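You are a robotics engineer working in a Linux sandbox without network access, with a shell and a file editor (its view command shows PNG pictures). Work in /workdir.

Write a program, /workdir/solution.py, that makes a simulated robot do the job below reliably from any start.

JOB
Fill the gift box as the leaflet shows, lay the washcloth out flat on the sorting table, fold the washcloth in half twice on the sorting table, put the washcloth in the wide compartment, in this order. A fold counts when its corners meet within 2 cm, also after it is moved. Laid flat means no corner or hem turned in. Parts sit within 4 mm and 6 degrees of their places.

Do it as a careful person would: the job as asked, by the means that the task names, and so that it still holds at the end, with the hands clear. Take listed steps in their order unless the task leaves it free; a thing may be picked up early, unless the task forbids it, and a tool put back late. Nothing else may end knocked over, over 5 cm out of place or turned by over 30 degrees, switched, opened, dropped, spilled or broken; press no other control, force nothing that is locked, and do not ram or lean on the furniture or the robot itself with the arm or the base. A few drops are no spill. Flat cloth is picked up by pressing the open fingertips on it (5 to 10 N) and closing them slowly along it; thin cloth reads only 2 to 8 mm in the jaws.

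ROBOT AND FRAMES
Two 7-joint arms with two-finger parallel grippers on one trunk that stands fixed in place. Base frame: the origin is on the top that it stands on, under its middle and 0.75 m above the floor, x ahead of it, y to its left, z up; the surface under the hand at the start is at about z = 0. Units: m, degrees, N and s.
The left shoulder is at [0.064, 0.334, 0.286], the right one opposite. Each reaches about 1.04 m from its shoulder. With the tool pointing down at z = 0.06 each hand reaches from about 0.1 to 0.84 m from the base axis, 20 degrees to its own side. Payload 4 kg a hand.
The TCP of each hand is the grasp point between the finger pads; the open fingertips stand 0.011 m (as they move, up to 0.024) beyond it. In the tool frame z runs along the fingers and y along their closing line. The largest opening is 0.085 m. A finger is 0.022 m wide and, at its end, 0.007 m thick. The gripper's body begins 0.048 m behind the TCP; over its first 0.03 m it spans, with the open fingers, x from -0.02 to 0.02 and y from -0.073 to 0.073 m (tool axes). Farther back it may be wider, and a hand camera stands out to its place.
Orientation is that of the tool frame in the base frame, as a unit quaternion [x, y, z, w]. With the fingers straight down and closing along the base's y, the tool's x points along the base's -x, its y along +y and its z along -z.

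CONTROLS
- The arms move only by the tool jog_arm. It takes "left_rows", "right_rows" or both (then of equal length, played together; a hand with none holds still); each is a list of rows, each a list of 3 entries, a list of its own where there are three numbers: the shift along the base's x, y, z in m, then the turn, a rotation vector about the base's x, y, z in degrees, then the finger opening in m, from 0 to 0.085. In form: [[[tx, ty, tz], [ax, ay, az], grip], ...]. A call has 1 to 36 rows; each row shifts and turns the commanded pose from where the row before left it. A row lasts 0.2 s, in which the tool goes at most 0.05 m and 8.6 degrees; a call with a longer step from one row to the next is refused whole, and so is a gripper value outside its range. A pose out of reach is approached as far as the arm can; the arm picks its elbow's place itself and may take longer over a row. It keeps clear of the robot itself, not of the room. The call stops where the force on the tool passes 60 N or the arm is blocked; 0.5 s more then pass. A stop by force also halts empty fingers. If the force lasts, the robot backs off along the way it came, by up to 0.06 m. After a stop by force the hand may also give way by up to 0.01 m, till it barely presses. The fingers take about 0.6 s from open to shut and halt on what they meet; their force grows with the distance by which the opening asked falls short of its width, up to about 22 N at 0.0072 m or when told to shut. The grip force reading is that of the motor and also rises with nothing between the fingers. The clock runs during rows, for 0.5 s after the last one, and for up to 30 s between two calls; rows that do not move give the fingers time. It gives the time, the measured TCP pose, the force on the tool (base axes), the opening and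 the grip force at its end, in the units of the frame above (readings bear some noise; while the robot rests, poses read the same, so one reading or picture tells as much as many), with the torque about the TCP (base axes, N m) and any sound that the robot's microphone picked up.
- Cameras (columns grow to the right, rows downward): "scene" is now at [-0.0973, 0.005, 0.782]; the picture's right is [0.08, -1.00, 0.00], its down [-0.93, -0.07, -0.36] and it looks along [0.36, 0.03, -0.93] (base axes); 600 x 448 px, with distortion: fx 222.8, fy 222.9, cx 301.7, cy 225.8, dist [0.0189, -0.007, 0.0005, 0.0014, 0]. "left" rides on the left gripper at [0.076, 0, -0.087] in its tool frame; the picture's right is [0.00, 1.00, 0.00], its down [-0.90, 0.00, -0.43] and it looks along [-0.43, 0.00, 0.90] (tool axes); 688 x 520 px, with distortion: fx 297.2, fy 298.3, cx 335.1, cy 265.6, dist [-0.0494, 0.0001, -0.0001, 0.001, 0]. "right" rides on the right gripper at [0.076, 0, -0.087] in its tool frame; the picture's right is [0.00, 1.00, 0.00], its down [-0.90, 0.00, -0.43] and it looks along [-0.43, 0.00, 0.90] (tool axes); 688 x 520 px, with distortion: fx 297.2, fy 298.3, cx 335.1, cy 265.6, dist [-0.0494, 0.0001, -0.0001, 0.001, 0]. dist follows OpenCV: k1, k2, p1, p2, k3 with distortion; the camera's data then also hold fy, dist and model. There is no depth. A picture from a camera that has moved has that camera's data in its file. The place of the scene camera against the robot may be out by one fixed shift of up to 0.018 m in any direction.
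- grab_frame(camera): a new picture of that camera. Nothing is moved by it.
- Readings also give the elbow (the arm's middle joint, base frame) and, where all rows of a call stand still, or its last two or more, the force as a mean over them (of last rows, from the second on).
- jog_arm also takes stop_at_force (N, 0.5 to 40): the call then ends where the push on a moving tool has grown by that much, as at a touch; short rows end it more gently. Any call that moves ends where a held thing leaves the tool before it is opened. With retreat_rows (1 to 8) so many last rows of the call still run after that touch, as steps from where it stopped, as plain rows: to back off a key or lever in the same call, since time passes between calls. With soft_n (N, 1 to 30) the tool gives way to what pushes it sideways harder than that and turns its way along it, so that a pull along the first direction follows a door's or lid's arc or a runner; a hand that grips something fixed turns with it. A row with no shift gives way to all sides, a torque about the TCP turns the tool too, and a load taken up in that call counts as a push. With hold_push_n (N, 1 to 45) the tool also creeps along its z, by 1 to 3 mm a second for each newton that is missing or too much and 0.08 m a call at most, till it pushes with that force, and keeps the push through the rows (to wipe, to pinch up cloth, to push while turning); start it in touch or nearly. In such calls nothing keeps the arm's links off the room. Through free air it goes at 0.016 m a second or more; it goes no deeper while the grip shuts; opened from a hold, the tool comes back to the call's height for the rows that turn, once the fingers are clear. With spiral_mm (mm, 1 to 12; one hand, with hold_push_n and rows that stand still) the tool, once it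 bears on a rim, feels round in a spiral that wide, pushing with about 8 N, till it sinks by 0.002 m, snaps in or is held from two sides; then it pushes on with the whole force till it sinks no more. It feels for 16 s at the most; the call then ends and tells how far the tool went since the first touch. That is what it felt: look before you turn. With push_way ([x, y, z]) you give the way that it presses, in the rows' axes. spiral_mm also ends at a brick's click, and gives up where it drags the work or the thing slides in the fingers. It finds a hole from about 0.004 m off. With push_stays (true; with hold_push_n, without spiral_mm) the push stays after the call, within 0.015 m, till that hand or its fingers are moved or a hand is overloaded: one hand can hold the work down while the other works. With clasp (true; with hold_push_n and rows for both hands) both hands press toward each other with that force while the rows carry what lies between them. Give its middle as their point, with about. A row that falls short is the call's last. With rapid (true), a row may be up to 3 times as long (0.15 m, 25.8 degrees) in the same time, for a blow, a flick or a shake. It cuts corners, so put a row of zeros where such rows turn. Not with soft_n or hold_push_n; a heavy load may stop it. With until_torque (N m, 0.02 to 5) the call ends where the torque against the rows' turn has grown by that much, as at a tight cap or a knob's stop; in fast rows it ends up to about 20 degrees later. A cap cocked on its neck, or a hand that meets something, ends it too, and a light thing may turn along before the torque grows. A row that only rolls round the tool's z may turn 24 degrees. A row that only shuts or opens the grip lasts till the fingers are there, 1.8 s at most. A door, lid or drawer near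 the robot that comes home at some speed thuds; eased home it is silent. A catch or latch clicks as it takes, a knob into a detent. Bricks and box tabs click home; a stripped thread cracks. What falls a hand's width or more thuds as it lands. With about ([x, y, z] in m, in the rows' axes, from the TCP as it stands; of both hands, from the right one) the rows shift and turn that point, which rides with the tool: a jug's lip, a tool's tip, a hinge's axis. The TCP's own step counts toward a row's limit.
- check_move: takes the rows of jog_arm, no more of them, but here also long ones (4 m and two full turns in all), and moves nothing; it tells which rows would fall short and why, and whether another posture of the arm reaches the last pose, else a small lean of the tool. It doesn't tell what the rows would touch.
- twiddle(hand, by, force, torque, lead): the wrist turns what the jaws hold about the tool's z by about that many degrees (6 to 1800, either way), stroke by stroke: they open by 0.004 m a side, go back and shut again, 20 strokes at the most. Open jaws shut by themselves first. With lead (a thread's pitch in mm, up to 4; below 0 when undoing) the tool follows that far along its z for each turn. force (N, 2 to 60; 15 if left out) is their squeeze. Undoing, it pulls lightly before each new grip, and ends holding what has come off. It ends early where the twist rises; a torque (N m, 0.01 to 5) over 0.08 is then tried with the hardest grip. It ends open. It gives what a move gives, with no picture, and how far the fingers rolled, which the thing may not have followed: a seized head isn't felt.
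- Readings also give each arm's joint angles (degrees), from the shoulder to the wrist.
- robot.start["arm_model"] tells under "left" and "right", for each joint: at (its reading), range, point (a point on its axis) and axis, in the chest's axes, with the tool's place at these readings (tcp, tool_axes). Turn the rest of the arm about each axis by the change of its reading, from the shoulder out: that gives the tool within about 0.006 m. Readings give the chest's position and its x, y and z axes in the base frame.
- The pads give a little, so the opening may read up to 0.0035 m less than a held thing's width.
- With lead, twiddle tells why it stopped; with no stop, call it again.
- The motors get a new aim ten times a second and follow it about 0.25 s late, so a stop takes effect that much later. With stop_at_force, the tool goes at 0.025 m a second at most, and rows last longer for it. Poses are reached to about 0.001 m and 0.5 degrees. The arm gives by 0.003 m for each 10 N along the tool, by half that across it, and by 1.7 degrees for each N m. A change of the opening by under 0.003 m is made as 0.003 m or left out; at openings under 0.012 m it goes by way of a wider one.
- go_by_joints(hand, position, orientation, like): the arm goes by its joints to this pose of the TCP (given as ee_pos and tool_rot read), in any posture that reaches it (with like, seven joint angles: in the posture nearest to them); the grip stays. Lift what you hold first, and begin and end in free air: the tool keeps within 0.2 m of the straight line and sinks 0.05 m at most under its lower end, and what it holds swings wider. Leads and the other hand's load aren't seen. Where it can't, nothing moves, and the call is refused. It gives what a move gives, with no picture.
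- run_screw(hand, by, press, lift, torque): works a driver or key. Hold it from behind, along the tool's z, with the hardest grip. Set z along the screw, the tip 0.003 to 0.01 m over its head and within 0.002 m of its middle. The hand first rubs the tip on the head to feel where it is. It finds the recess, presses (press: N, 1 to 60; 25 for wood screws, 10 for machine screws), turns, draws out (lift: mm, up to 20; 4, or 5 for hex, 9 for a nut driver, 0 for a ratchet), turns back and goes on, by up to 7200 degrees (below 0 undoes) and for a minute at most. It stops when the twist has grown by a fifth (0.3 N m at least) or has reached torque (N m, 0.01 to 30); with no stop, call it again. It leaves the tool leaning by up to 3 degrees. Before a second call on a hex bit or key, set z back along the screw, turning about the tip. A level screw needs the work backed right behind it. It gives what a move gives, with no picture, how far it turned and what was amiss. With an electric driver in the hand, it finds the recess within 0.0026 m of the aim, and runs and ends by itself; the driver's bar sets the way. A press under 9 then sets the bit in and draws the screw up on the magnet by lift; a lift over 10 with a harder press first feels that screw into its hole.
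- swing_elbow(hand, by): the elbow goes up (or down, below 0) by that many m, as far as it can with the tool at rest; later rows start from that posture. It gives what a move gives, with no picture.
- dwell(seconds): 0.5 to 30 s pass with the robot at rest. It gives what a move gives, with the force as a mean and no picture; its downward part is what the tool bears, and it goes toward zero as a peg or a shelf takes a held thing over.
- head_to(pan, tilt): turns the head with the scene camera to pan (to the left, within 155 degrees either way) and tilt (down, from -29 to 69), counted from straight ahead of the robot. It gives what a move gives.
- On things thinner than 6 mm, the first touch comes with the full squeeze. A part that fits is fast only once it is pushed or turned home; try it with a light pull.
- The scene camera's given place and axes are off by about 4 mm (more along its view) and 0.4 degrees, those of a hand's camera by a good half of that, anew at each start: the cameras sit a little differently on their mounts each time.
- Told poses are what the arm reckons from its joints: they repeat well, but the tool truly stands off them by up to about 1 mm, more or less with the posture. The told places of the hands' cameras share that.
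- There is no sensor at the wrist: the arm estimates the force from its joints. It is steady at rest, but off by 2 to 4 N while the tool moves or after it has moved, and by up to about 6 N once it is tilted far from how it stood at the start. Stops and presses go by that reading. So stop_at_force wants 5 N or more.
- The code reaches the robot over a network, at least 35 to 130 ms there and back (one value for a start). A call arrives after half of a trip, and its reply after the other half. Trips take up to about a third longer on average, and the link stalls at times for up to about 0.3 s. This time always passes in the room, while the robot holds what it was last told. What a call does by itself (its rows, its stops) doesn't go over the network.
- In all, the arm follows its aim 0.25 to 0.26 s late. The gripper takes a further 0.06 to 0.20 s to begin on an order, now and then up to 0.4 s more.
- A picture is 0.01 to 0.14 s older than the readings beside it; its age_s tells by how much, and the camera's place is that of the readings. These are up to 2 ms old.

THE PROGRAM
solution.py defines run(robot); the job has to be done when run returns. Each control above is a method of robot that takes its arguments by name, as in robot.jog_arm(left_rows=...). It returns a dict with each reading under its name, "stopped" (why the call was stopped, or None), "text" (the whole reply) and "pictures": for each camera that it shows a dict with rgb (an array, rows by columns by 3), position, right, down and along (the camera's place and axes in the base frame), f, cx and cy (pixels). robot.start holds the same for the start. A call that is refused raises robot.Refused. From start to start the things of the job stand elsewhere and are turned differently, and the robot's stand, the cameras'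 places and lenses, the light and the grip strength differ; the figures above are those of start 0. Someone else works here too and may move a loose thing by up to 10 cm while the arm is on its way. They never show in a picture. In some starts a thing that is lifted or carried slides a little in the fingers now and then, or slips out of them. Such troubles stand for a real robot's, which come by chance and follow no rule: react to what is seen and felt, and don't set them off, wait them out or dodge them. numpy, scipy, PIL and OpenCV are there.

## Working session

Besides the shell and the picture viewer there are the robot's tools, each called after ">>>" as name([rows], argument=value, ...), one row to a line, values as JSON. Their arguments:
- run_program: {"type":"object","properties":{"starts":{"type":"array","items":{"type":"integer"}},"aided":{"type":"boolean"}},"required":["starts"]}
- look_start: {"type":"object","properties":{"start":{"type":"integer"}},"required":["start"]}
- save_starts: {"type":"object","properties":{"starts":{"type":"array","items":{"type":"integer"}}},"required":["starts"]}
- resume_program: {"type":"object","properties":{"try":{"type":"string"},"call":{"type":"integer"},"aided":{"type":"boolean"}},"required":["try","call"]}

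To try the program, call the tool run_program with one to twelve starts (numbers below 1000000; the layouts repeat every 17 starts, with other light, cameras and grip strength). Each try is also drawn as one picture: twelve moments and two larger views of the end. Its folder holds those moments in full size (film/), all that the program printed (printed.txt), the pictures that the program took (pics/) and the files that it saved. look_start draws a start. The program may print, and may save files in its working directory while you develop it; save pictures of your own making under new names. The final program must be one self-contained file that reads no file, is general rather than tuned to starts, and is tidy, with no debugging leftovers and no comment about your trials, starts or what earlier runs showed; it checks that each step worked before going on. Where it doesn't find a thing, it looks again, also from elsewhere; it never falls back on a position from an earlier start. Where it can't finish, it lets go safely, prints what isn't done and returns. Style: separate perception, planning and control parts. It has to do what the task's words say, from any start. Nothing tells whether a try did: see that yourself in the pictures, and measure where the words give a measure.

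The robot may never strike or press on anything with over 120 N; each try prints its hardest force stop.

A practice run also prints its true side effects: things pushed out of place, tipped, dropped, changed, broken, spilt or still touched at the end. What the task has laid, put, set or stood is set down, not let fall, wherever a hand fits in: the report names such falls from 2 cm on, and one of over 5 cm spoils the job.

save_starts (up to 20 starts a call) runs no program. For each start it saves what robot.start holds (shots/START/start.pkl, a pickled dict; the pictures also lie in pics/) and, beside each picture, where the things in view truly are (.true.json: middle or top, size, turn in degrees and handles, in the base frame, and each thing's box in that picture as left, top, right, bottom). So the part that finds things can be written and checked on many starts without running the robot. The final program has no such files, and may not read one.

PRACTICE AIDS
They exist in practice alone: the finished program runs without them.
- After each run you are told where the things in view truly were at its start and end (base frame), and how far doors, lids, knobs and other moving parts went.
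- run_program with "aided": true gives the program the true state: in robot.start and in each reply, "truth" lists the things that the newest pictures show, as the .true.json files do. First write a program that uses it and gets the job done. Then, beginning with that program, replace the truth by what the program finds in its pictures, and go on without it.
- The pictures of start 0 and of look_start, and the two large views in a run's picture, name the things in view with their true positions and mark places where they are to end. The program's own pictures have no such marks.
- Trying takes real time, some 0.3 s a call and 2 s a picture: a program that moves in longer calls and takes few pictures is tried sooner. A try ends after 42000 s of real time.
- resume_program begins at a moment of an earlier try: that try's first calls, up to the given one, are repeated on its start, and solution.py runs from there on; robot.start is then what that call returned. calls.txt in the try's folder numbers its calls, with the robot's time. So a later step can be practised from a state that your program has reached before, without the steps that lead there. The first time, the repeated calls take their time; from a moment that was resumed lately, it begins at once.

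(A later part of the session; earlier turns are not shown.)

```bash
cd /workdir; cat src/h_cloth_seen.py src/j_room.py src/k_box_plan.py
```

```text
# ======================================================================================
# Perception: the washcloth
# ======================================================================================

PINK = 0.26
END_FROM_FOLD = 0.066
# Heights at which the rim of the folded cloth shows.
ONE_FOLD, TWO_FOLDS = 0.011, 0.02
# From the hems to the second and to the first fold, where the corners meet.
PAD_LENGTH, PAD_WIDTH = 0.13, 0.128


@dataclass
class Corner:
    """A convex corner of the cloth's outline."""
    point: np.ndarray
    inward: float
    angle: float
    blunt: float
    index: int

    @property
    def flaw(self):
        """0 for a crisp right angle, 1 and more for what is unlike the corner of a hem."""
        return max(abs(self.angle - 88) / 20, self.blunt / 0.006)


class Outline:
    """The cloth's rim on the table: evenly spaced points, anticlockwise."""

    SPACING = 0.002

    def __init__(self, points, seen):
        lengths = np.r_[0, np.cumsum(np.linalg.norm(np.diff(points, axis=0), axis=1))]
        along = np.arange(0, lengths[-1], self.SPACING)
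        self.points = np.column_stack([np.interp(along, lengths, points[:, k]) for k in range(3)])
        self.seen = np.interp(along, lengths, seen.astype(float)) > 0.99
        moments = cv2.moments(self.points[:, :2].astype(np.float32) * 1000)
        self.area = moments["m00"] / 1e6
        self.centre = np.array([moments["m10"], moments["m01"], 0]) / moments["m00"] / 1000

    @property
    def whole(self):
        return self.seen.mean() > 0.97

    def stretch(self, index, start, end):
        """Indices of the points from `start` to `end` metres along the rim from `index`."""
        steps = np.arange(round(start / self.SPACING), round(end / self.SPACING) + 1)
        return (index + steps) % len(self.points)

    def line(self, index, start, end):
        """Middle and direction of the rim over a stretch."""
        points = self.points[self.stretch(index, start, end)]
        way = np.linalg.svd(points - points.mean(0))[2][0]
        return points.mean(0), way * np.sign(way @ (points[-1] - points[0]))

    def along(self, corner, length):
        """The point on the rim that is `length` metres, anticlockwise, from a corner."""
        middle, way = self.line(corner.index, length - 0.025, length + 0.025)
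        return middle + way * (length - (middle - corner.point) @ way)

    @cached_property
    def corners(self):
        reach = round(0.016 / self.SPACING)
        back = self.points - np.roll(self.points, reach, 0)
        ahead = np.roll(self.points, -reach, 0) - self.points
        turn = np.degrees(np.arctan2(np.cross(back, ahead)[:, 2], (back * ahead).sum(1)))
        peaks = (turn > 35) & (turn == ndimage.maximum_filter1d(turn, 2 * reach + 1, mode="wrap"))
        found = []
        for index in np.flatnonzero(peaks):
            if not self.seen[self.stretch(index, -0.012, 0.012)].all():
                continue
            (a, into), (b, out) = self.line(index, -0.03, -0.005), self.line(index, 0.005, 0.03)
            angle = 180 - wrap(bearing(out) - bearing(into)) % 360
            if not 15 < angle < 150:
                continue
            apex = crossing(a, into, b, out)
            inward = out - into
            near = self.points[self.stretch(index, -0.012, 0.012)]
            blunt = max(0.0, ((near - apex) @ unit(bearing(inward))).min())
            point = apex + unit(bearing(inward)) * max(0.0, blunt - 0.0015)
            found.append(Corner(point, bearing(inward), angle, blunt, int(index)))
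        return found

    def corner_near(self, point, within, flaw=math.inf):
        near = [corner for corner in self.corners
                if span(corner.point, point) < within and corner.flaw < flaw]
        return min(near, key=lambda corner: span(corner.point, point), default=None)

    def rectangle(self):
        """Frame and sides of the tightest rectangle around the rim."""
        centre, sides, yaw = cv2.minAreaRect(self.points[:, :2].astype(np.float32) * 1000)
        return Frame(at_height(centre, 0) / 1000, yaw), np.array(sides) / 1000


def find_cloth(view, room, z=0.004):
    """Outline of the largest pink patch that is not among the jars, or None."""
    free = view.past_fingers & (cv2.blur(view.rgb.max(2), (3, 3)) > 0.22 * np.median(view.rgb))
    pink = (view.magenta > PINK) & (view.log_rgb[..., 0] > view.log_rgb[..., 2] - 0.05)
    mask = cv2.morphologyEx((pink & free).astype(np.uint8), cv2.MORPH_OPEN, np.ones((2, 2)))
    mask = np.roll(mask, (-1, -1), (0, 1)) | mask & pink
    open_view = cv2.erode(free.astype(np.uint8), np.ones((7, 7)), borderValue=0)
    best = None
    for contour in cv2.findContours(mask, cv2.RETR_EXTERNAL, cv2.CHAIN_APPROX_NONE)[0]:
        pixels = contour[::-1 if cv2.contourArea(contour, True) > 0 else 1, 0]
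        if cv2.contourArea(contour) < 150 or (view.rays(pixels)[:, 2] > -0.2).any():
            continue
        smooth = ndimage.gaussian_filter1d(pixels.astype(float), 1.0, axis=0, mode="wrap")
        outline = Outline(view.on_level(smooth, z), open_view[pixels[:, 1], pixels[:, 0]] > 0)
        if (outline.area > 0.0012 and not room.among_jars(outline.centre)
                and (best is None or outline.area > best.area)):
            best = outline
    return best


def flat_corners(outline):
    """The four corners, anticlockwise, if the outline is that of the whole cloth lying flat."""
    corners = sorted((corner for corner in outline.corners if corner.flaw < 1.3),
                     key=lambda corner: -span(corner.point, outline.centre))[:4]
    corners.sort(key=lambda corner: corner.index)
    if len(corners) < 4 or outline.area < 0.93 * CLOTH_SIDE ** 2:
        return None
    sides = [span(a.point, b.point) for a, b in zip(corners, corners[1:] + corners[:1])]
    return corners if min(sides) > CLOTH_SIDE - 0.018 else None


def cloth_frame(outline, near_yaw):
    """Frame and sides of the rectangle around the cloth, with its u near `near_yaw`."""
    frame, sides = outline.rectangle()
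    yaw = near_yaw + wrap(frame.yaw - near_yaw, 90)
    return Frame(frame.origin, yaw), sides if abs(wrap(yaw - frame.yaw, 180)) < 45 else sides[::-1]


def far_end(outline, near_yaw):
    """Frame of a cloth folded once, and the middle of its end that faces the box.

    Both are measured from the fold, whose corners are crisp even where the layers are not flush.
    """
    frame, sides = cloth_frame(outline, near_yaw)
    corners = [outline.corner_near(frame.to_base([*(sides * [side, 1] / 2), 0]), 0.03) for side in (-1, 1)]
    if None in corners:
        raise Failed("the folded cloth has no square corners")
    return (Frame(frame.origin, bearing(corners[1].point - corners[0].point)),
            outline.along(corners[1], -END_FROM_FOLD))


def corner_stack(outline, box):
    """Where the four corners of the pad lie in the box: away from the divider, toward the robot."""
    local = box.to_local(outline.points)[:, :2] * (1, -1)
    near = np.linalg.norm(local - local[local.sum(1).argmin()], axis=1) < 0.035
    return (local[near].min(0) + (0.009, 0.005)) * (1, -1)


def pad_border(view, frame):
    """How far along the u of `frame` the pad reaches, and how far its top layer does."""
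    grid = Grid(frame, (-0.032, 0.022), (-0.01, 0.01), 0.0005)
    points = grid.points(0.0)
    beyond = view.sample(view.magenta, points) < PINK
    light = view.sample(view.log_rgb[..., 0], points)
    shaded = np.maximum.accumulate(ndimage.maximum_filter1d(light, 11, axis=1), axis=1) - light > 0.3
    DBG["border"] = light #DBG
    return [np.median(np.where(past.any(1), grid.u[past.argmax(1)], grid.u[-1]))
            for past in (beyond, beyond | shaded)]


def corner_gap(views, pad, sides):
    """How far the pad's four corners lie apart, by views from above them and above each fold's end.

    The u of `pad` runs from the corners to the second fold, its v to the first. Layers that
    meet in a fold share the cloth's side, so the folds tell where the hidden corners are.
    """
    u, v = sides
    layers, top = (-reach for reach in pad_border(views[0], pad.moved((0, 0.024, 0), 180)))
    flank = -pad_border(views[0], pad.moved((0.028, 0, 0), -90))[0]
    second = u + pad_border(views[1], pad.moved((u, 0.03, 0)))[0]
    first = v + pad_border(views[2], pad.moved((0.035, v, 0), 90))[0]
    bottom = 2 * (second - PAD_LENGTH) - top
    DBG["gap"] = np.array([layers, top, bottom, second, flank, first]) #DBG
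    return math.hypot(max(top, bottom) - min(layers, bottom), 1.5 * max(0.0, first - flank - PAD_WIDTH))


def free_hems(outline):
    """Pairs of crisp corners, in anticlockwise order, with a whole straight hem between them."""
    crisp = [corner for corner in outline.corners if corner.flaw < 1]
    pairs = []
    for a, b in zip(crisp, crisp[1:] + crisp[:1]):
        length = span(a.point, b.point)
        along_rim = (b.index - a.index) % len(outline.points) * outline.SPACING
        if abs(length - CLOTH_SIDE) < 0.025 and along_rim < 1.12 * length:
            pairs.append((a, b))
    return pairs


# ======================================================================================
# Planning: room and reach
# ======================================================================================

PARKED = {"left": Pose(np.array([0.42, 0.12, 0.38]), 150.0, np.zeros(3), WIDE_OPEN),
          "right": Pose(np.array([0.25, -0.7, 0.28]), 135.0, np.zeros(3), WIDE_OPEN)}


@lru_cache
def hand_hull(opening):
    """Points on the outside of the gripper, its camera and the wrist, in the tool frame."""
    tip, half = finger_length(opening), opening / 2
    edge = np.array([[0.011, half + 0.007, tip], [0.011, half + 0.012, tip - 0.036],
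                     [0.02, half + 0.029, tip - 0.041], [0.02, 0.063 + half / 4, -0.055],
                     [0.02, 0.063 + half / 4, -0.065], [0.03, 0.045, -0.085]])
    finger = np.concatenate([np.linspace(a, b, count, endpoint=False)
                             for a, b, count in zip(edge, edge[1:], (8, 4, 4, 2, 4))] + [edge[-1:]])
    fingers = [finger * [x, y, 1] for x in (-1, -0.33, 0.33, 1) for y in (-1, 1)]
    blocks = [list(itertools.product(*sides)) for sides in (
        ((0.064, 0.098), (-0.016, 0.016), (-0.113, -0.08)),
        ((-0.056, -0.028), (-0.02, 0.02), (-0.117, -0.08)),
        ((0.078,), (-0.046, 0, 0.046), (-0.166, -0.14)))]
    wrist = [unit(angle) * POST_RADIUS + UP * z for angle in range(0, 360, 45)
             for z in np.arange(-0.31, -0.09, 0.035)]
    return np.concatenate(fingers + blocks + [wrist])


def block_distance(points, low, high):
    beyond = np.maximum(np.subtract(low, points), np.subtract(points, high))
    return np.linalg.norm(np.maximum(beyond, 0), axis=-1) + np.minimum(beyond.max(-1), 0)


def post_distance(points, foot, radius, height):
    aside = np.linalg.norm(points[..., :2] - np.asarray(foot)[:2], axis=-1) - radius
    return np.maximum(aside, points[..., 2] - height)


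class Room:
    """What the hands and the cloth have to keep clear of."""

    def __init__(self):
        self.leaflet = None
        self.box = None
        self.jars = {}
        self.partitions = []

    def move_box(self, box):
        """The jars share the board with the box."""
        self.jars = {colour: lid.carried(self.box, box) for colour, lid in self.jars.items()}
        self.box = box

    def note_packed(self, part):
        top = part.goal(self.box)
        if part.colour:
            self.jars[part.colour] = top
        else:
            ends = [top.at(side * part.length / 2, 0) for side in (-1, 1)]
            self.partitions.append(tuple(self.box.to_local(ends)))

    def over_box(self, point):
        return (abs(self.box.to_local(point)[:2]) < BOX_HALF).all()

    def among_jars(self, point):
        u, v, _ = self.box.to_local(point)
        return abs(u) < BOX_HALF[0] + 0.03 and -BOX_HALF[1] - 0.06 < v < DIVIDER

    @staticmethod
    def to_robot(points, reserve):
        mast = np.minimum(post_distance(points, (0, 0), POST_RADIUS, 0.06),
                          block_distance(points, (-0.1, -0.028, 0.05), (0.066, 0.028, 0.1)))
        pole = block_distance(points, (-0.12, -0.025, 0.1), (0.015, 0.025, 0.6))
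        return np.minimum.reduce([mast, pole] + [
            post_distance(points, SHOULDER[hand], POST_RADIUS, 0.33) - reserve for hand in HANDS])

    def to_leaflet(self, points):
        u, v, z = np.moveaxis(self.leaflet.to_local(points), -1, 0)
        front = (z * LEAFLET_RIDGE - v * LEAFLET_HEIGHT) / math.hypot(LEAFLET_RIDGE, LEAFLET_HEIGHT)
        faces = np.maximum.reduce([front, v - LEAFLET_DEPTH, z - LEAFLET_HEIGHT])
        side = abs(u) - LEAFLET_HALF_WIDTH
        return np.where((side > 0) & (faces > 0), np.hypot(side, faces), np.maximum(side, faces))

    def to_box(self, points):
        local = self.box.to_local(points)
        return np.minimum(
            block_distance(local, (*-BOX_HALF, -1), (*BOX_HALF, BOX_RIM)),
            block_distance(local, (*(-BOX_HALF - 0.012), -1), (*(BOX_HALF + 0.012), 0.02)))

    def to_walls(self, points):
        """Distance to the open box: its floor, its walls and the strips that are in it."""
        local = self.box.to_local(points)
        ends = [(start, end) for start, end, _ in box_walls()] + self.partitions
        return np.minimum.reduce([local[..., 2] - BOX_FLOOR] + [
            block_distance(local, np.minimum(start, end) - [0.002, 0.002, 1],
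                           np.maximum(start, end) + [0.002, 0.002, 0]) for start, end in ends])

    def distance(self, points, reserve=0.0, inside=False):
        points = np.asarray(points)
        distances = [self.to_robot(points, reserve)]
        if self.leaflet:
            distances.append(self.to_leaflet(points))
        if self.box:
            distances.append(self.to_walls(points) if inside else self.to_box(points))
        for lid in self.jars.values():
            local = lid.to_local(points)
            distances += [np.maximum(post_distance(local, (0, 0), radius, top), -JAR_HEIGHT - local[..., 2])
                          for radius, top in ((LID_RADIUS + 0.001, 0.0), (JAR_RADIUS, -0.016))]
        return np.minimum.reduce(distances)

    def clearance(self, *poses, inside=False):
        """Least room around the hand; the robot keeps a reserve of its own from its posts."""
        hulls = [pose.p + hand_hull(pose.grip) @ pose.rot.T for pose in poses]
        return self.distance(np.concatenate(hulls), 0.013, inside).min()


def in_reach(hand, pose):
    """Whether the arm, elbow up, can take the pose with the yaw as it is counted."""
    wrist = wrist_of(pose)
    if not 0.252 < math.dist(wrist, SHOULDER[hand]) < UPPER_ARM + FOREARM - 0.008:
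        return False
    forearm = (wrist - highest_elbow(hand, pose)) / FOREARM
    bend = math.degrees(math.acos(np.clip(forearm @ pose.rot[:, 2], -1, 1)))
    return bend < 114 and 10 < pose.yaw - wrist_bearing(hand, pose) < 350


def leans(most, step=5):
    """Level lean vectors up to `most` degrees, the smallest first."""
    return [np.zeros(3)] + [unit(way) * size for size in range(step, most + 1, step)
                            for way in range(0, 360, 30)]


def plan_pose(room, hand, tip, yaw, lean=(0, 0, 0), grips=(0.0,), margin=0.008, most=40):
    """The pose nearest to the wanted lean that has its fingertips at `tip`, or None."""
    for extra in leans(most):
        poses = [Pose.from_tip(tip, yaw, extra + lean, grip) for grip in grips]
        if in_reach(hand, poses[0]) and room.clearance(*poses) > margin:
            return poses[0]
    return None


def plan_view(room, hand, target, height, yaws):
    """An open hand whose camera is `height` above `target`, with it in the free part of the picture."""
    for extra in leans(30):
        for yaw in yaws:
            pose = Pose(np.zeros(3), yaw, extra, WIDE_OPEN)
            camera = pose.rot @ [CAMERA_OFFSET, 0, -CAMERA_HEIGHT]
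            sight = pose.rot @ [-0.14, 0, 1]
            pose = wound(hand, pose.shifted(target - camera - sight * height))
            if in_reach(hand, pose) and room.clearance(pose) > 0.025:
                return pose
    raise Failed("no place to look from")


def plan_route(room, start, goal, lowest=0.09):
    """Poses that lead from `start` to `goal` over whatever stands between."""
    def clear(a, b):
        return room.clearance(*(a.blend(b, share) for share in np.linspace(0, 1, 13)))

    need = min(0.025, room.clearance(start) - 0.003, room.clearance(goal) - 0.003)
    for height in np.arange(lowest, 0.4, 0.04):
        up = start.raised(max(0.0, height - start.p[2]))
        over = goal.raised(max(0.0, height - goal.p[2]))
        if clear(up, over) > need:
            break
    return [pose for pose, end in ((up, start), (over, goal)) if pose.p[2] > end.p[2]] + [goal]


# ======================================================================================
# Planning: the parts of the gift box
# ======================================================================================

CARRY_HEIGHT = 0.094

# Shifts along and across the hand's plane that are tried in turn where a part does not go in.
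SEAT_OFFSETS = {
    LONG_STRIP: ((0, 0), (0, 0)),
    SHORT_STRIP: ((0, 0), (0, 0), (0, 0.001), (0, -0.001), (0.001, 0), (-0.001, 0), (0, 0.002), (0, -0.002)),
    0.0: ((0, 0), (0.004, 0), (-0.004, 0), (0, 0.003), (0, -0.003))}


@dataclass
class Part:
    """A strip (with a length) or a jar (with a colour), and its place in the box's frame."""
    name: str
    place: tuple
    length: float = 0.0
    colour: str = ""

    @property
    def height(self):
        return JAR_HEIGHT if self.colour else STRIP_HEIGHT

    @property
    def width(self):
        return 2 * LID_RADIUS if self.colour else STRIP_THICKNESS

    def goal(self, box):
        """The frame on its top when it is in its place."""
        u, v, turn = self.place
        return Frame(box.at(u, v, BOX_FLOOR + self.height), box.yaw + turn)


def plan_parts(rows):
    """The parts in the order of the leaflet; `rows` are the colours that it shows."""
    inner = BOX_HALF - BOX_WALL
    u, v = (inner[0] + SLOT_OFFSET) / 2, (inner[1] + NARROW_MIDDLE) / 2 + 0.0007
    return ([Part("long strip", (0, NARROW_MIDDLE, 0), LONG_STRIP)]
            + [Part("short strip", (side * SLOT_OFFSET, NARROW_MIDDLE, 90), SHORT_STRIP)
               for side in (-1, 1)]
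            + [Part(colour + " jar", (column * u, NARROW_MIDDLE + side * v, 0), colour=colour)
               for row, side in zip(rows, (1, -1)) for colour, column in zip(row, (-1, 0, 1))])


@dataclass
class Grasp:
    """The right hand on a part: fingertips `along` its u and `depth` under its top, leant along u.

    The fingers come onto the part `wide` open.
    """
    along: float
    depth: float
    lean: float
    width: float
    wide: float = WIDE_OPEN

    def pose(self, frame, opening=0.0):
        local = Pose.from_tip((self.along, 0, -self.depth), 0.0, unit(0) * self.lean, self.width)
        return wound("right", Pose.from_rotation(frame.to_base(local.p), frame.axes.T @ local.rot,
                                                 0.0, opening))

    def as_taken(self, frame, pose):
        """The grasp that a hand at `pose` has on the part at `frame`."""
        tip, way = frame.to_local(pose.opened(self.width).tip), frame.axes @ pose.rot[:, 2]
        return replace(self, along=tip[0], depth=-tip[2], lean=math.degrees(math.atan2(way[0], -way[2])))

    @property
    def loose(self):
        """The opening with which the fingers let go of the part."""
        return max(0.013, self.width + 0.005)


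def grasp_room(room, grasp, frame, opening):
    """Room around the hand on its way down onto `frame`; negative where it does not reach."""
    poses = [grasp.pose(frame, opening).raised(by) for by in (0, 0.03, 0.09)]
    if not all(in_reach("right", pose) for pose in poses):
        return -1.0
    return room.clearance(*poses, inside=True)


def plan_grasp(room, part, seen, goal):
    """A grasp that fits at both ends, with the part's frames there turned to suit it."""
    turns = range(0, 360, 15 if part.colour else 180)
    alongs = (0.0,) if part.length != SHORT_STRIP else (-0.032, -0.026, -0.02, 0.02, 0.026, 0.032)
    options = []
    for lean, along, turn in itertools.product(range(-40, 41, 4), alongs, turns):
        depth = (0.024 if part.length == LONG_STRIP else 0.016) - 0.011 * abs(math.sin(math.radians(lean)))
        grasp, end = Grasp(along, depth, lean, part.width), goal.moved((0, 0, 0), turn)
        clear = grasp_room(room, grasp, end, grasp.loose)
        if clear > 0.001:
            options.append((abs(lean) + 300 * abs(along) - 2500 * min(clear, 0.008), grasp, end))
    options.sort(key=lambda option: option[0])
    for wide, (_, grasp, end) in itertools.product((0.01 + 1.2 * part.width, 0.007 + part.width), options[:60]):
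        grasp = replace(grasp, wide=max(wide, grasp.loose))
        starts = [(min(grasp_room(room, grasp, start, grasp.wide), 0.012), start)
                  for start in (replace(seen, yaw=(end if part.colour else seen).yaw + turn)
                                for turn in turns)]
        clear, start = max(starts, key=lambda pair: pair[0] - 1e-5 * abs(
            grasp.pose(pair[1]).yaw - grasp.pose(end).yaw))
        if clear > 0.003:
            print("  grasp", part.name, grasp, "yaws %.0f %.0f" % (grasp.pose(start).yaw, grasp.pose(end).yaw), "room %.4f %.4f" % (clear, grasp_room(room, grasp, end, grasp.loose))) #DBG
            return grasp, start, end
    raise Failed(f"no room to take the {part.name}")


def plan_carry(grasp, part, start, end):
    """Poses that lift the part, turn it upright and bring it over its place."""
    top = CARRY_HEIGHT + part.height
    first, last = grasp.pose(start), grasp.pose(end)
    turn = last.yaw - first.yaw
    over = [grasp.pose(Frame(at_height((1 - share) * start.origin + share * end.origin, top),
                             start.yaw + turned * turn))
            for share, turned in ((0.0, 0.0), (0.25, 0.5), (0.5, 1.0), (1.0, 1.0))]
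    return [first.raised(0.02)] + over


def plan_entry(grasp, part, end):
    """Poses that bring the part's foot under the rim, and poses that go on from there.

    A strip has hardly any room at its ends. The long one dips in askew and is turned straight
    between the walls; of a short one, one end is laid against its wall before the other follows.
    """
    rise = BOX_RIM - BOX_FLOOR
    if part.colour:
        return [grasp.pose(end).raised(rise + 0.004)], []
    if part.length == LONG_STRIP:
        poses = [grasp.pose(end.moved((0, 0, rise + z), turn)) for z, turn in ((0.004, 18), (-0.007, 18), (-0.007, 0))]
        return poses[:2], poses[2:]
    corner, pitch = np.array([-part.length / 2, 0, -part.height]), -math.degrees(0.008 / part.length)
    marks = [(0.003, 0.004, pitch), (0.003, -0.004, pitch), (-0.0008, -0.004, pitch),
             (-0.0008, -0.004, 0), (0.0, -0.0045, 0)]
    poses = [grasp.pose(end.moved(corner + [along, 0, rise + z], 0, pitch).moved(-corner))
             for along, z, pitch in marks]
    return poses[:2], poses[2:]


def plan_aside(pose, box, side):
    """From above a strip, a step toward the box's middle (1) or away from it (-1) to see its face."""
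    across = unit(pose.yaw + 90)
    return pose.shifted(across * math.copysign(0.035, side * across @ (box.origin - pose.p)))


def plan_hover(room, lid, yaws):
    """An open hand above a jar, which its camera then sees at a slant."""
    for yaw in yaws:
        pose = plan_pose(room, "right", lid + UP * 0.075, yaw, grips=(WIDE_OPEN,), most=10)
        if pose:
            return pose
    return plan_view(room, "right", lid, 0.18, yaws)
```

```bash
cd /workdir; cat src/n_worker.py src/o_box_job.py src/y_debug.py src/z_main.py
```

```text
# ======================================================================================
# The job: getting to know the table
# ======================================================================================

class Worker:
    """What the steps of the job share: the arms, the room and the ways between places."""

    def __init__(self, arms, room):
        self.arms, self.room = arms, room

    def travel(self, hand, goal, step=0.045):
        """An arm that falls short gets a second go with its elbow raised."""
        with suppress(Stopped):
            return self.arms.go(hand, *plan_route(self.room, self.arms.pose(hand), goal), step=step)
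        self.arms.raise_elbow(hand)
        self.arms.go(hand, *plan_route(self.room, self.arms.pose(hand), goal), step=step)

    def park(self, hand):
        arms = self.arms
        if span(arms.pose(hand).p, PARKED[hand].p) < 0.02:
            return
        try:
            self.travel(hand, PARKED[hand])
        except Stopped:
            if self.room.clearance(arms.pose(hand)) < 0.1 or arms.pose(hand).p[2] < 0.2:
                raise
        arms.raise_elbow(hand)
        arms.unwind(hand, PARKED[hand])

    def look_from(self, hand, pose):
        self.travel(hand, pose)
        return self.arms.look(hand)

    def look_at(self, hand, target, height, yaws):
        """A picture of `target`; the fingers open to clear the view unless they hold something."""
        pose = plan_view(self.room, hand, np.asarray(target), height, yaws)
        return self.look_from(hand, pose.opened(0.0) if self.arms.grips_something(hand) else pose)

    def follow_box(self, view):
        """Measure the box again in a picture of the right hand: it stands on a loose board."""
        old = self.room.box
        fit = fit_box([view], old, least=18)
        print("  box", fit and (np.round((fit.frame.origin - old.origin) * 1e3, 1), "%.2f" % (fit.frame.yaw - old.yaw), fit.pieces)) #DBG
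        if fit is None:
            target = old.at(0, 0, BOX_RIM)
            fit = spot_box(self.look_at("right", target, 0.35, [self.arms.pose("right").yaw]), target)
            if fit is None:
                raise Failed("the box is not in sight")
        self.room.move_box(fit.frame)

    def let_down(self):
        """Set down whatever the hands still hold right where they are, and raise them."""
        for hand in HANDS:
            with suppress(Failed):
                pose = self.arms.pose(hand)
                if self.arms.grips_something(hand):
                    self.arms.probe({hand: pose.raised(-pose.tip[2])})
                    self.arms.set_grip(hand, min(self.arms.opening(hand) + 0.015, WIDE_OPEN))
                pose = self.arms.pose(hand)
                self.arms.go(hand, pose.raised(max(0.0, 0.2 - pose.p[2])))

    def find_leaflet(self):
        """Look from high above, ahead of the robot first and then to the sides."""
        for x, y in ((0.3, -0.13), (0.3, 0.05), (0.4, -0.25), (0.2, -0.1), (0.45, 0.1)):
            view = self.look_at("left", (x, y, 0), 0.5, (225, 180, 270))
            fit = spot_leaflet(view, (x, y))
            if fit:
                self.room.leaflet = fit.frame
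                return
        raise Failed("the leaflet is not in sight")


class Survey(Worker):

    def rise(self):
        """Nothing is known of the table yet, so the hands first go straight up."""
        poses = {hand: self.arms.pose(hand) for hand in HANDS}
        with suppress(Stopped):
            self.arms.move({hand: [pose.raised(max(0.0, 0.36 - pose.p[2]))]
                            for hand, pose in poses.items()})

    def find_box(self):
        """Measure the box; its rim and floor also tell how the right camera sits and tints."""
        for x, y in ((0.38, -0.5), (0.3, -0.35), (0.5, -0.35), (0.25, -0.6), (0.5, -0.6)):
            overview = self.look_at("right", (x, y, 0), 0.45, (45, 90, 135))
            fit = spot_box(overview, (x, y))
            if fit:
                self.room.box = box = fit.frame
                views = [self.look_at("right", box.at(0.02, -0.05, BOX_RIM), height, [box.yaw + turn])
                         for height, turn in ((0.2, 90), (0.17, 180), (0.2, 270))]
                fit = fit_box([overview] + views, box, mount_free=True)
            if fit:
                self.room.box, self.arms.mount["right"] = fit.frame, fit.mount
                self.arms.cast["right"] = white_of(views[0], fit.frame)
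                print("box", ab(fit.frame.origin), fit.frame.yaw, fit.agreement, fit.mount) #DBG
                return
        raise Failed("the gift box is not in sight")

    def adjust_left_camera(self):
        box = self.room.box
        view = self.look_at("left", box.at(0, 0.03, BOX_RIM), 0.24, [box.yaw + 180, box.yaw + 270])
        fit = fit_box([view], box, NO_PLAY, mount_free=True)
        if fit:
            self.arms.mount["left"] = fit.mount
        self.arms.cast["left"] = white_of(view, box)

    def read_leaflet(self):
        for u, height in ((0.1, 0.27), (0.13, 0.23), (-0.1, 0.27), (0.0, 0.33)):
            leaflet = self.room.leaflet
            view = self.look_at("left", leaflet.at(u, 0, 0.04), height, [leaflet.yaw + 270])
            rows = read_plan(view, leaflet)
            if rows:
                return rows
            self.find_leaflet()
        raise Failed("the leaflet's plan could not be read")

    def explore(self, look_at_parts):
        """Find everything on the table; returns the rows of jars that the leaflet shows."""
        for tries_left in (2, 1, 0):
            try:
                self.rise()
                self.find_leaflet()
                self.park("left")
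                self.find_box()
                look_at_parts()
                self.adjust_left_camera()
                return self.read_leaflet()
            except Failed as trouble:
                if not tries_left:
                    raise
                print("Looking around once more:", trouble)


# ======================================================================================
# The job: the gift box
# ======================================================================================

class BoxWork(Worker):
    """The right hand puts the parts into the box one by one."""

    # Where to look for parts and with which yaw, in the box's frame. Strips are seen at a slant.
    JAR_VANTAGES = ((0.22, -0.02, 90), (0.25, 0.08, 270), (0.05, -0.05, 90), (0.35, -0.1, 90))
    STRIP_VANTAGES = ((0.21, 0.15, 270), (0.22, -0.1, 90), (0.1, 0.05, 180), (0.3, 0.05, 0))

    def __init__(self, arms, room):
        super().__init__(arms, room)
        self.placed = []

    def note_jars(self, view):
        """Keep track of the jars that are still to be packed."""
        jars = self.room.jars
        for colour in COLOURS.keys() - {part.colour for part in self.placed}:
            known = jars[colour].origin if colour in jars else self.room.box.at(0.22, -0.07)
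            for place in sorted(spot_jars(view, colour), key=lambda place: span(place, known)):
                lid = span(place, known) < 0.3 and outline_jar([view], colour, place)
                if lid and lid_shows(view, colour, lid):
                    jars[colour] = lid
                    break

    def look_around(self, vantage=JAR_VANTAGES[0]):
        """A picture of the parts from high above."""
        u, v, turn = vantage
        box = self.room.box
        view = self.look_at("right", box.at(u, v), 0.36, [box.yaw + turn, box.yaw + turn + 180])
        self.note_jars(view)
        return view

    def find_strip(self, part):
        """Measure a strip from beside its middle, where both ends show alike."""
        for vantage in self.STRIP_VANTAGES:
            view, box = self.look_around(vantage), self.room.box
            strip = spot_strip(view, part.length, box.at(0.16, 0.03), 0.2, box, 0.45)
            print("  rough", strip and true_part(part, strip), DBG["strip_fit"].pieces) #DBG
            if strip is None:
                continue
            nearer = math.copysign(1, strip.to_local(view.position)[1])
            for side in (nearer, -nearer):
                view = self.look_at("right", strip.at(0, side * 0.045), 0.14, [strip.yaw - side * 90])
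                close = spot_strip(view, part.length, strip.origin, 0.024, box, 0.7)
                print("  fine", close and true_part(part, close), DBG["strip_fit"].pieces) #DBG
                if close:
                    return close
        raise Failed(f"the {part.name} is not in sight")

    def find_jar(self, part):
        """Measure a jar's lid from two sides."""
        for vantage in (None, *self.JAR_VANTAGES):
            if vantage:
                self.look_around(vantage)
            if part.colour not in self.room.jars:
                continue
            views, lid = [], self.room.jars[part.colour]
            for turn in (90, 180):
                yaws = [self.room.box.yaw + turn + half for half in (0, 180)]
                views.append(self.look_from("right", plan_hover(self.room, lid.origin, yaws)))
                lid = fit_lid(views, part.colour, outline_jar(views, part.colour, lid.origin))
                print("  lid", lid and (true_part(part, lid), DBG["lid_fit"].pieces)) #DBG
                if lid is None:
                    break
            else:
                upright = Frame(lid.origin, 0.0) if lid.tilt < 5 else None
                return fit_lid(views, part.colour, upright, (0.01, 0.01, 0.005, 0, 0, 0)) or lid
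        raise Failed(f"the {part.name} is not in sight")

    def take(self, part, grasp, start):
        """Grip the part; returns the grasp as it came out."""
        arms = self.arms
        pose = grasp.pose(start, grasp.wide)
        self.travel("right", pose.shifted(start.axes[2] * 0.06))
        if part.colour and not lid_shows(arms.look("right"), part.colour, start):
            raise Failed("it has been moved")
        arms.go("right", pose.shifted(start.axes[2] * 0.03))
        if arms.probe({"right": pose}, force=8.0):
            raise Failed("something is in the fingers' way")
        arms.set_grip("right", 0.0)
        print("  gripped", arms.opening("right"), arms.force("right")) #DBG
        self.check_held(part)
        return grasp.as_taken(start, arms.pose("right"))

    def holds(self, part):
        return self.arms.grip["right"] == 0 and -0.0016 < self.arms.opening("right") - part.width < 0.003

    def check_held(self, part):
        if not self.holds(part):
            raise Failed("it is not in the fingers")

    def seat(self, part, grasp, end):
        """Lower the part till it stands; where it catches, try a little to the side."""
        arms = self.arms
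        for along, across in SEAT_OFFSETS[part.length]:
            seat = grasp.pose(end.moved((along, across, 0)))
            if along or across:
                above = arms.pose("right").p[2] - seat.p[2] + 0.005
                arms.go("right", arms.commanded("right").raised(0.005), seat.raised(above))
            arms.creep("right", [seat], 18.0 if part.length == LONG_STRIP else 7.0, 0.02 if part.colour else 0.0018)
            self.check_held(part)
            print("  seat %.4f" % (arms.pose("right").p[2] - seat.p[2]), along, across, arms.force("right"), bool(arms.reading["stopped"])) #DBG
            if arms.pose("right").p[2] - seat.p[2] < 0.01:
                return
        if part.length == LONG_STRIP:
            # Wedged, it would lift the box; let loose for a moment, it comes free or drops home.
            arms.set_grip("right", grasp.loose)
            arms.set_grip("right", 0.0)
            if not self.holds(part):
                return
        raise Failed("it does not go in")

    def let_go(self, grasp):
        loose = self.arms.commanded("right").opened(grasp.loose)
        self.arms.go("right", loose, loose.raised(0.01), loose.raised(0.025), loose.raised(0.09))

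    def carry(self, part, grasp, start, end):
        poses = plan_carry(grasp, part, start, end)
        self.arms.go("right", *poses[:2], step=0.025)
        self.arms.go("right", *poses[2:], step=0.035)
        self.check_held(part)

    def set_in(self, part, grasp, end):
        arms = self.arms
        turn = round((end.yaw - part.goal(self.room.box).yaw) / 15) * 15
        self.follow_box(arms.look("right"))
        print("  above", true_in_hand(part, grasp, end, arms)) #DBG
        end = part.goal(self.room.box).moved((0, 0, 0), turn)
        dip, level = plan_entry(grasp, part, end)
        arms.go("right", dip[0].raised(0.016), dip[0].raised(0.008), step=0.02)
        caught = arms.creep("right", dip, force=7.0)
        if level and (caught or arms.creep("right", level, force=14.0)):
            arms.look("right"); print("  caught", caught, true_in_hand(part, grasp, end, arms)) #DBG
            raise Failed("it catches on the rim")
        arms.trim("right")
        self.seat(part, grasp, end)
        print("   end off", np.round(ab((arms.pose("right").p - grasp.pose(end).p) * 1e3), 1), "%.2f" % (arms.pose("right").yaw - grasp.pose(end).yaw)) #DBG
        self.let_go(grasp)

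    def check_place(self, part):
        """Look at the part from where the hand has drawn back to, and from two more places."""
        above = self.arms.commanded("right")
        for side in (0, 1, -1) if part.colour else (1, -1):
            if side:
                self.arms.go("right", plan_aside(above, self.room.box, side))
            view = self.arms.look("right")
            self.follow_box(view)
            goal = part.goal(self.room.box)
            stands = jar_stands(view, part.colour, goal) if part.colour else strip_stands(view, part.length, goal)
            print("  placed", true_part(part, goal), stands, DBG["stands"]) #DBG
            if stands:
                return
        raise Failed("it does not stand in its place")

    def hand_back(self, part, grasp, start):
        """Stand a part that sits askew in the fingers down, to take it anew: a strip in its
        holder, a jar in the wide compartment."""
        arms = self.arms
        if part.colour:
            start = Frame(self.room.box.at(0, WIDE_MIDDLE, BOX_FLOOR + part.height), start.yaw)
        pose, over = arms.commanded("right"), plan_carry(grasp, part, start, start)[-1]
        arms.go("right", pose.raised(over.p[2] - pose.p[2]), over, over.raised(-0.04), step=0.03)
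        arms.probe({"right": grasp.pose(start)}, force=7.0)
        arms.look("right"); print("  handed back", arms.pose("right").p[2] - grasp.pose(start).p[2], true_in_hand(part, grasp, start, arms)) #DBG
        self.let_go(grasp)

    def back_off(self):
        """Open the fingers a little and draw them straight out."""
        pose = self.arms.pose("right")
        pose = pose.opened(max(pose.grip, min(self.arms.opening("right") + 0.01, WIDE_OPEN)))
        with suppress(Stopped):
            self.arms.go("right", pose, pose.raised(max(0.0, 0.16 - pose.p[2])), step=0.025)

    def pack(self, part):
        seen = self.find_jar(part) if part.colour else self.find_strip(part)
        self.room.jars.pop(part.colour, None)
        grasp, start, end = plan_grasp(self.room, part, seen, part.goal(self.room.box))
        grasp, box = self.take(part, grasp, start), self.room.box
        try:
            self.carry(part, grasp, start, end)
            self.set_in(part, grasp, end)
        except Failed:
            if self.holds(part):
                self.hand_back(part, grasp, start.carried(box, self.room.box))
            raise
        self.room.note_packed(part)
        self.check_place(part)
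        self.placed.append(part)

    def fill(self, parts):
        self.park("left")
        for part in parts:
            print(part.name, "t", self.arms.reading["t"]) #DBG
            for _ in range(5):
                try:
                    self.pack(part)
                    break
                except Failed as trouble:
                    print(f"The {part.name} needs another try: {trouble}")
                    self.back_off()
                    self.arms.look("right"); print("   truth", [(ab(t["centre"]), t["yaw"] + 45, t["tilt"]) for t in DBG["truth"].get(part.name)]) #DBG
            else:
                raise Failed(f"the {part.name} is not in the box")


import pickle, os
DBG = dict(n=0, truth={}, verbose=False)
S2 = math.sqrt(.5)
import builtins
def print(*a):
    if os.path.exists('/workdir/src') and os.getcwd() == '/workdir': return builtins.print(*a)
    with open('log.txt', 'a') as f: builtins.print('[%d]' % DBG['n'], *a, file=f)
def ab(p): return np.round([S2 * (p[0] - p[1]), S2 * (p[0] + p[1]), p[2]], 3).tolist()
def P(a, b, z=0.0): return np.array([S2 * (a + b), S2 * (b - a), z])
def note_truth(reading):
    seen = {}
    for t in reading.get('truth') or []: seen.setdefault(t['name'], []).append(t)
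    DBG['truth'].update(seen)
def log_picture(arms, camera, reply):
    DBG['n'] += 1; note_truth(reply); DBG['pic'] = reply['pictures'][camera]
    p = dict(reply['pictures'][camera]); rgb = p.pop('rgb')
    cv2.imwrite('v%03d.png' % DBG['n'], rgb[:, :, ::-1])
    pickle.dump(dict(p, truth=reply.get('truth'), camera=camera, mount=arms.mount[camera], cast=arms.cast[camera], t=arms.reading['t']), open('v%03d.pkl' % DBG['n'], 'wb'))
def log_jog(arms, steps, trouble):
    if DBG['verbose'] or (trouble and 'force on' not in trouble and 'grown' not in trouble):
        for h in steps:
            q = arms.pose(h)
            print('   jog', h, 't', arms.reading['t'], ab(q.p), 'goal', ab(steps[h][-1].p), 'yaw %.0f/%.0f' % (q.yaw, steps[h][-1].yaw), 'F', arms.force(h), 'op', arms.opening(h), (trouble or '')[:110])
        if trouble and 'short' in trouble: print('    ', [l[:250] for l in arms.reading['text'].split('\n') if 'reach' in l])
def true_corners():
    t = DBG['truth'].get('washcloth')
    return np.array(t[0]['own_corners']) if t else None
def true_gap(p):
    C = true_corners()
    if C is None: return ''
    d = np.linalg.norm((C - p)[:, :2], axis=1); return 'c%d:%.0fmm' % (d.argmin(), d.min() * 1000)
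def true_cloth():
    t = DBG['truth'].get('washcloth')
    return ('open %.2f top %.3f' % (t[0]['lies_open'], t[0]['top_z']), [ab(c) for c in t[0]['own_corners']]) if t else ''
def fold_report():
    t = DBG['truth']['washcloth'][0]; C = np.array([ab(c) for c in t['own_corners']])
    D = np.linalg.norm(C[:, None] - C[None], axis=2); H = np.linalg.norm((C[:, None] - C[None])[..., :2], axis=2); near = D < 0.1
    return 'gap3d %.3f xy %.3f top %.3f' % (D[near].max(), H[near].max(), t['top_z']), C.tolist()
def gaps():
    r, C = fold_report(); C = np.array(C); C = C[np.argsort(C[:, 2])]
    if np.ptp(C[:, 0]) > 0.15 and (C[:, 0] < C[:, 0].mean()).sum() == 2:
        W, E = C[C[:, 0] < C[:, 0].mean()], C[C[:, 0] > C[:, 0].mean()]
        return r + ' W %s E %s' % tuple((np.r_[X[1, :2] - X[0, :2], X[1, 2]] * 1000).round().astype(int).tolist() for X in (W, E))
    C = np.array(fold_report()[1]); k = DBG.get('order') or [0, 1, 2, 3]
    return r + ' ' + str(((C[k] - [*C[k[0], :2], 0]) * 1000).round().astype(int).tolist())
def note_order(cloth):
    L = cloth.to_local(true_corners()); DBG['order'] = [int(np.argmax(L[:, :2] @ d)) for d in ((-1, -1), (-1, 1), (1, 1), (1, -1))]
def log_outline(arms, hand, outline):
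    v = View(DBG['pic']); im = cv2.convertScaleAbs(v.rgb[:, :, ::-1].copy(), alpha=1.3)
    if outline is not None:
        for c in outline.corners:
            q = tuple(v.project(c.point).astype(int).tolist()); cv2.circle(im, q, 6, (0, 255, 255), 1); cv2.putText(im, '%.0f' % c.angle, (q[0] + 6, q[1]), 0, 0.45, (0, 255, 255), 1)
    if true_corners() is not None:
        for c in true_corners(): cv2.circle(im, tuple(v.project(c).astype(int).tolist()), 2, (0, 255, 0), -1)
    cv2.imwrite('o%03d.jpg' % DBG['n'], im)
def true_leaflet(room):
    L = DBG['truth']['gift leaflet'][0]; room.leaflet = Frame(at_height(L['centre'], 0) - unit(L['yaw'] + 90) * 0.0965, L['yaw'])
def true_room(robot):
    room = Room(); note_truth(robot.start); T = DBG['truth']
    if 'gift box' not in T: T['gift box'] = [dict(centre=[0.327, -0.419, 0], yaw=-45)]
    L = T['gift leaflet'][0]; room.leaflet = Frame(at_height(L['centre'], 0) - unit(L['yaw'] + 90) * 0.0965, L['yaw'])
    B = T['gift box'][0]; room.box = Frame(at_height(B['centre'], 0), B['yaw'])
    return room


def true_part(part, frame):
    ts = DBG['truth'].get(part.name)
    if not ts: return ''
    c = frame.at(0, 0, -part.height / 2); t = min(ts, key=lambda t: math.dist(t['centre'], c)); d = (np.array(t['centre']) - c) * 1e3
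    return '%s y%.1f t%s/%.1f@%.0f' % (np.round([S2 * (d[0] - d[1]), S2 * (d[0] + d[1]), d[2]], 1).tolist(), 0 if part.colour else wrap(t['yaw'] - frame.yaw, 180), t.get('tilt'), frame.tilt, bearing(frame.lean) + 45)
def true_in_hand(part, grasp, frame, arms):
    now = arms.pose('right'); nom = grasp.pose(frame); R = now.rot @ nom.rot.T
    up = R @ frame.axes[2]
    f = Frame(now.p + R @ (frame.origin - nom.p), bearing(R @ frame.axes[0]), unit(bearing(up)) * math.degrees(math.acos(min(1, up[2]))))
    pickle.dump((part.name, part.length, part.colour, f.origin, f.yaw, f.lean, grasp.along), open('h%03d.pkl' % DBG['n'], 'wb'))
    return true_part(part, f) + ' op %.4f' % arms.opening('right')


# ======================================================================================
# The whole job
# ======================================================================================

def run(robot):
    arms, room = Arms(robot), Room()
    survey, box, cloth = Survey(arms, room), BoxWork(arms, room), ClothWork(arms, room)
    left_to_do = ["fill the gift box", "lay the washcloth flat, fold it twice and put it in the box"]
    try:
        box.fill(plan_parts(survey.explore(box.look_around)))
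        del left_to_do[0]
        print("BOX DONE", arms.reading["t"]) #DBG
        cloth.pack()
        print("Done: the box is filled and the folded washcloth lies in its wide compartment.")
    except Exception as trouble:
        import traceback; print(traceback.format_exc()[-900:]) #DBG
        print(f"Not done: {'; '.join(left_to_do)} ({trouble}).")
    survey.let_down()
    print("end", arms.reading["t"]) #DBG
```

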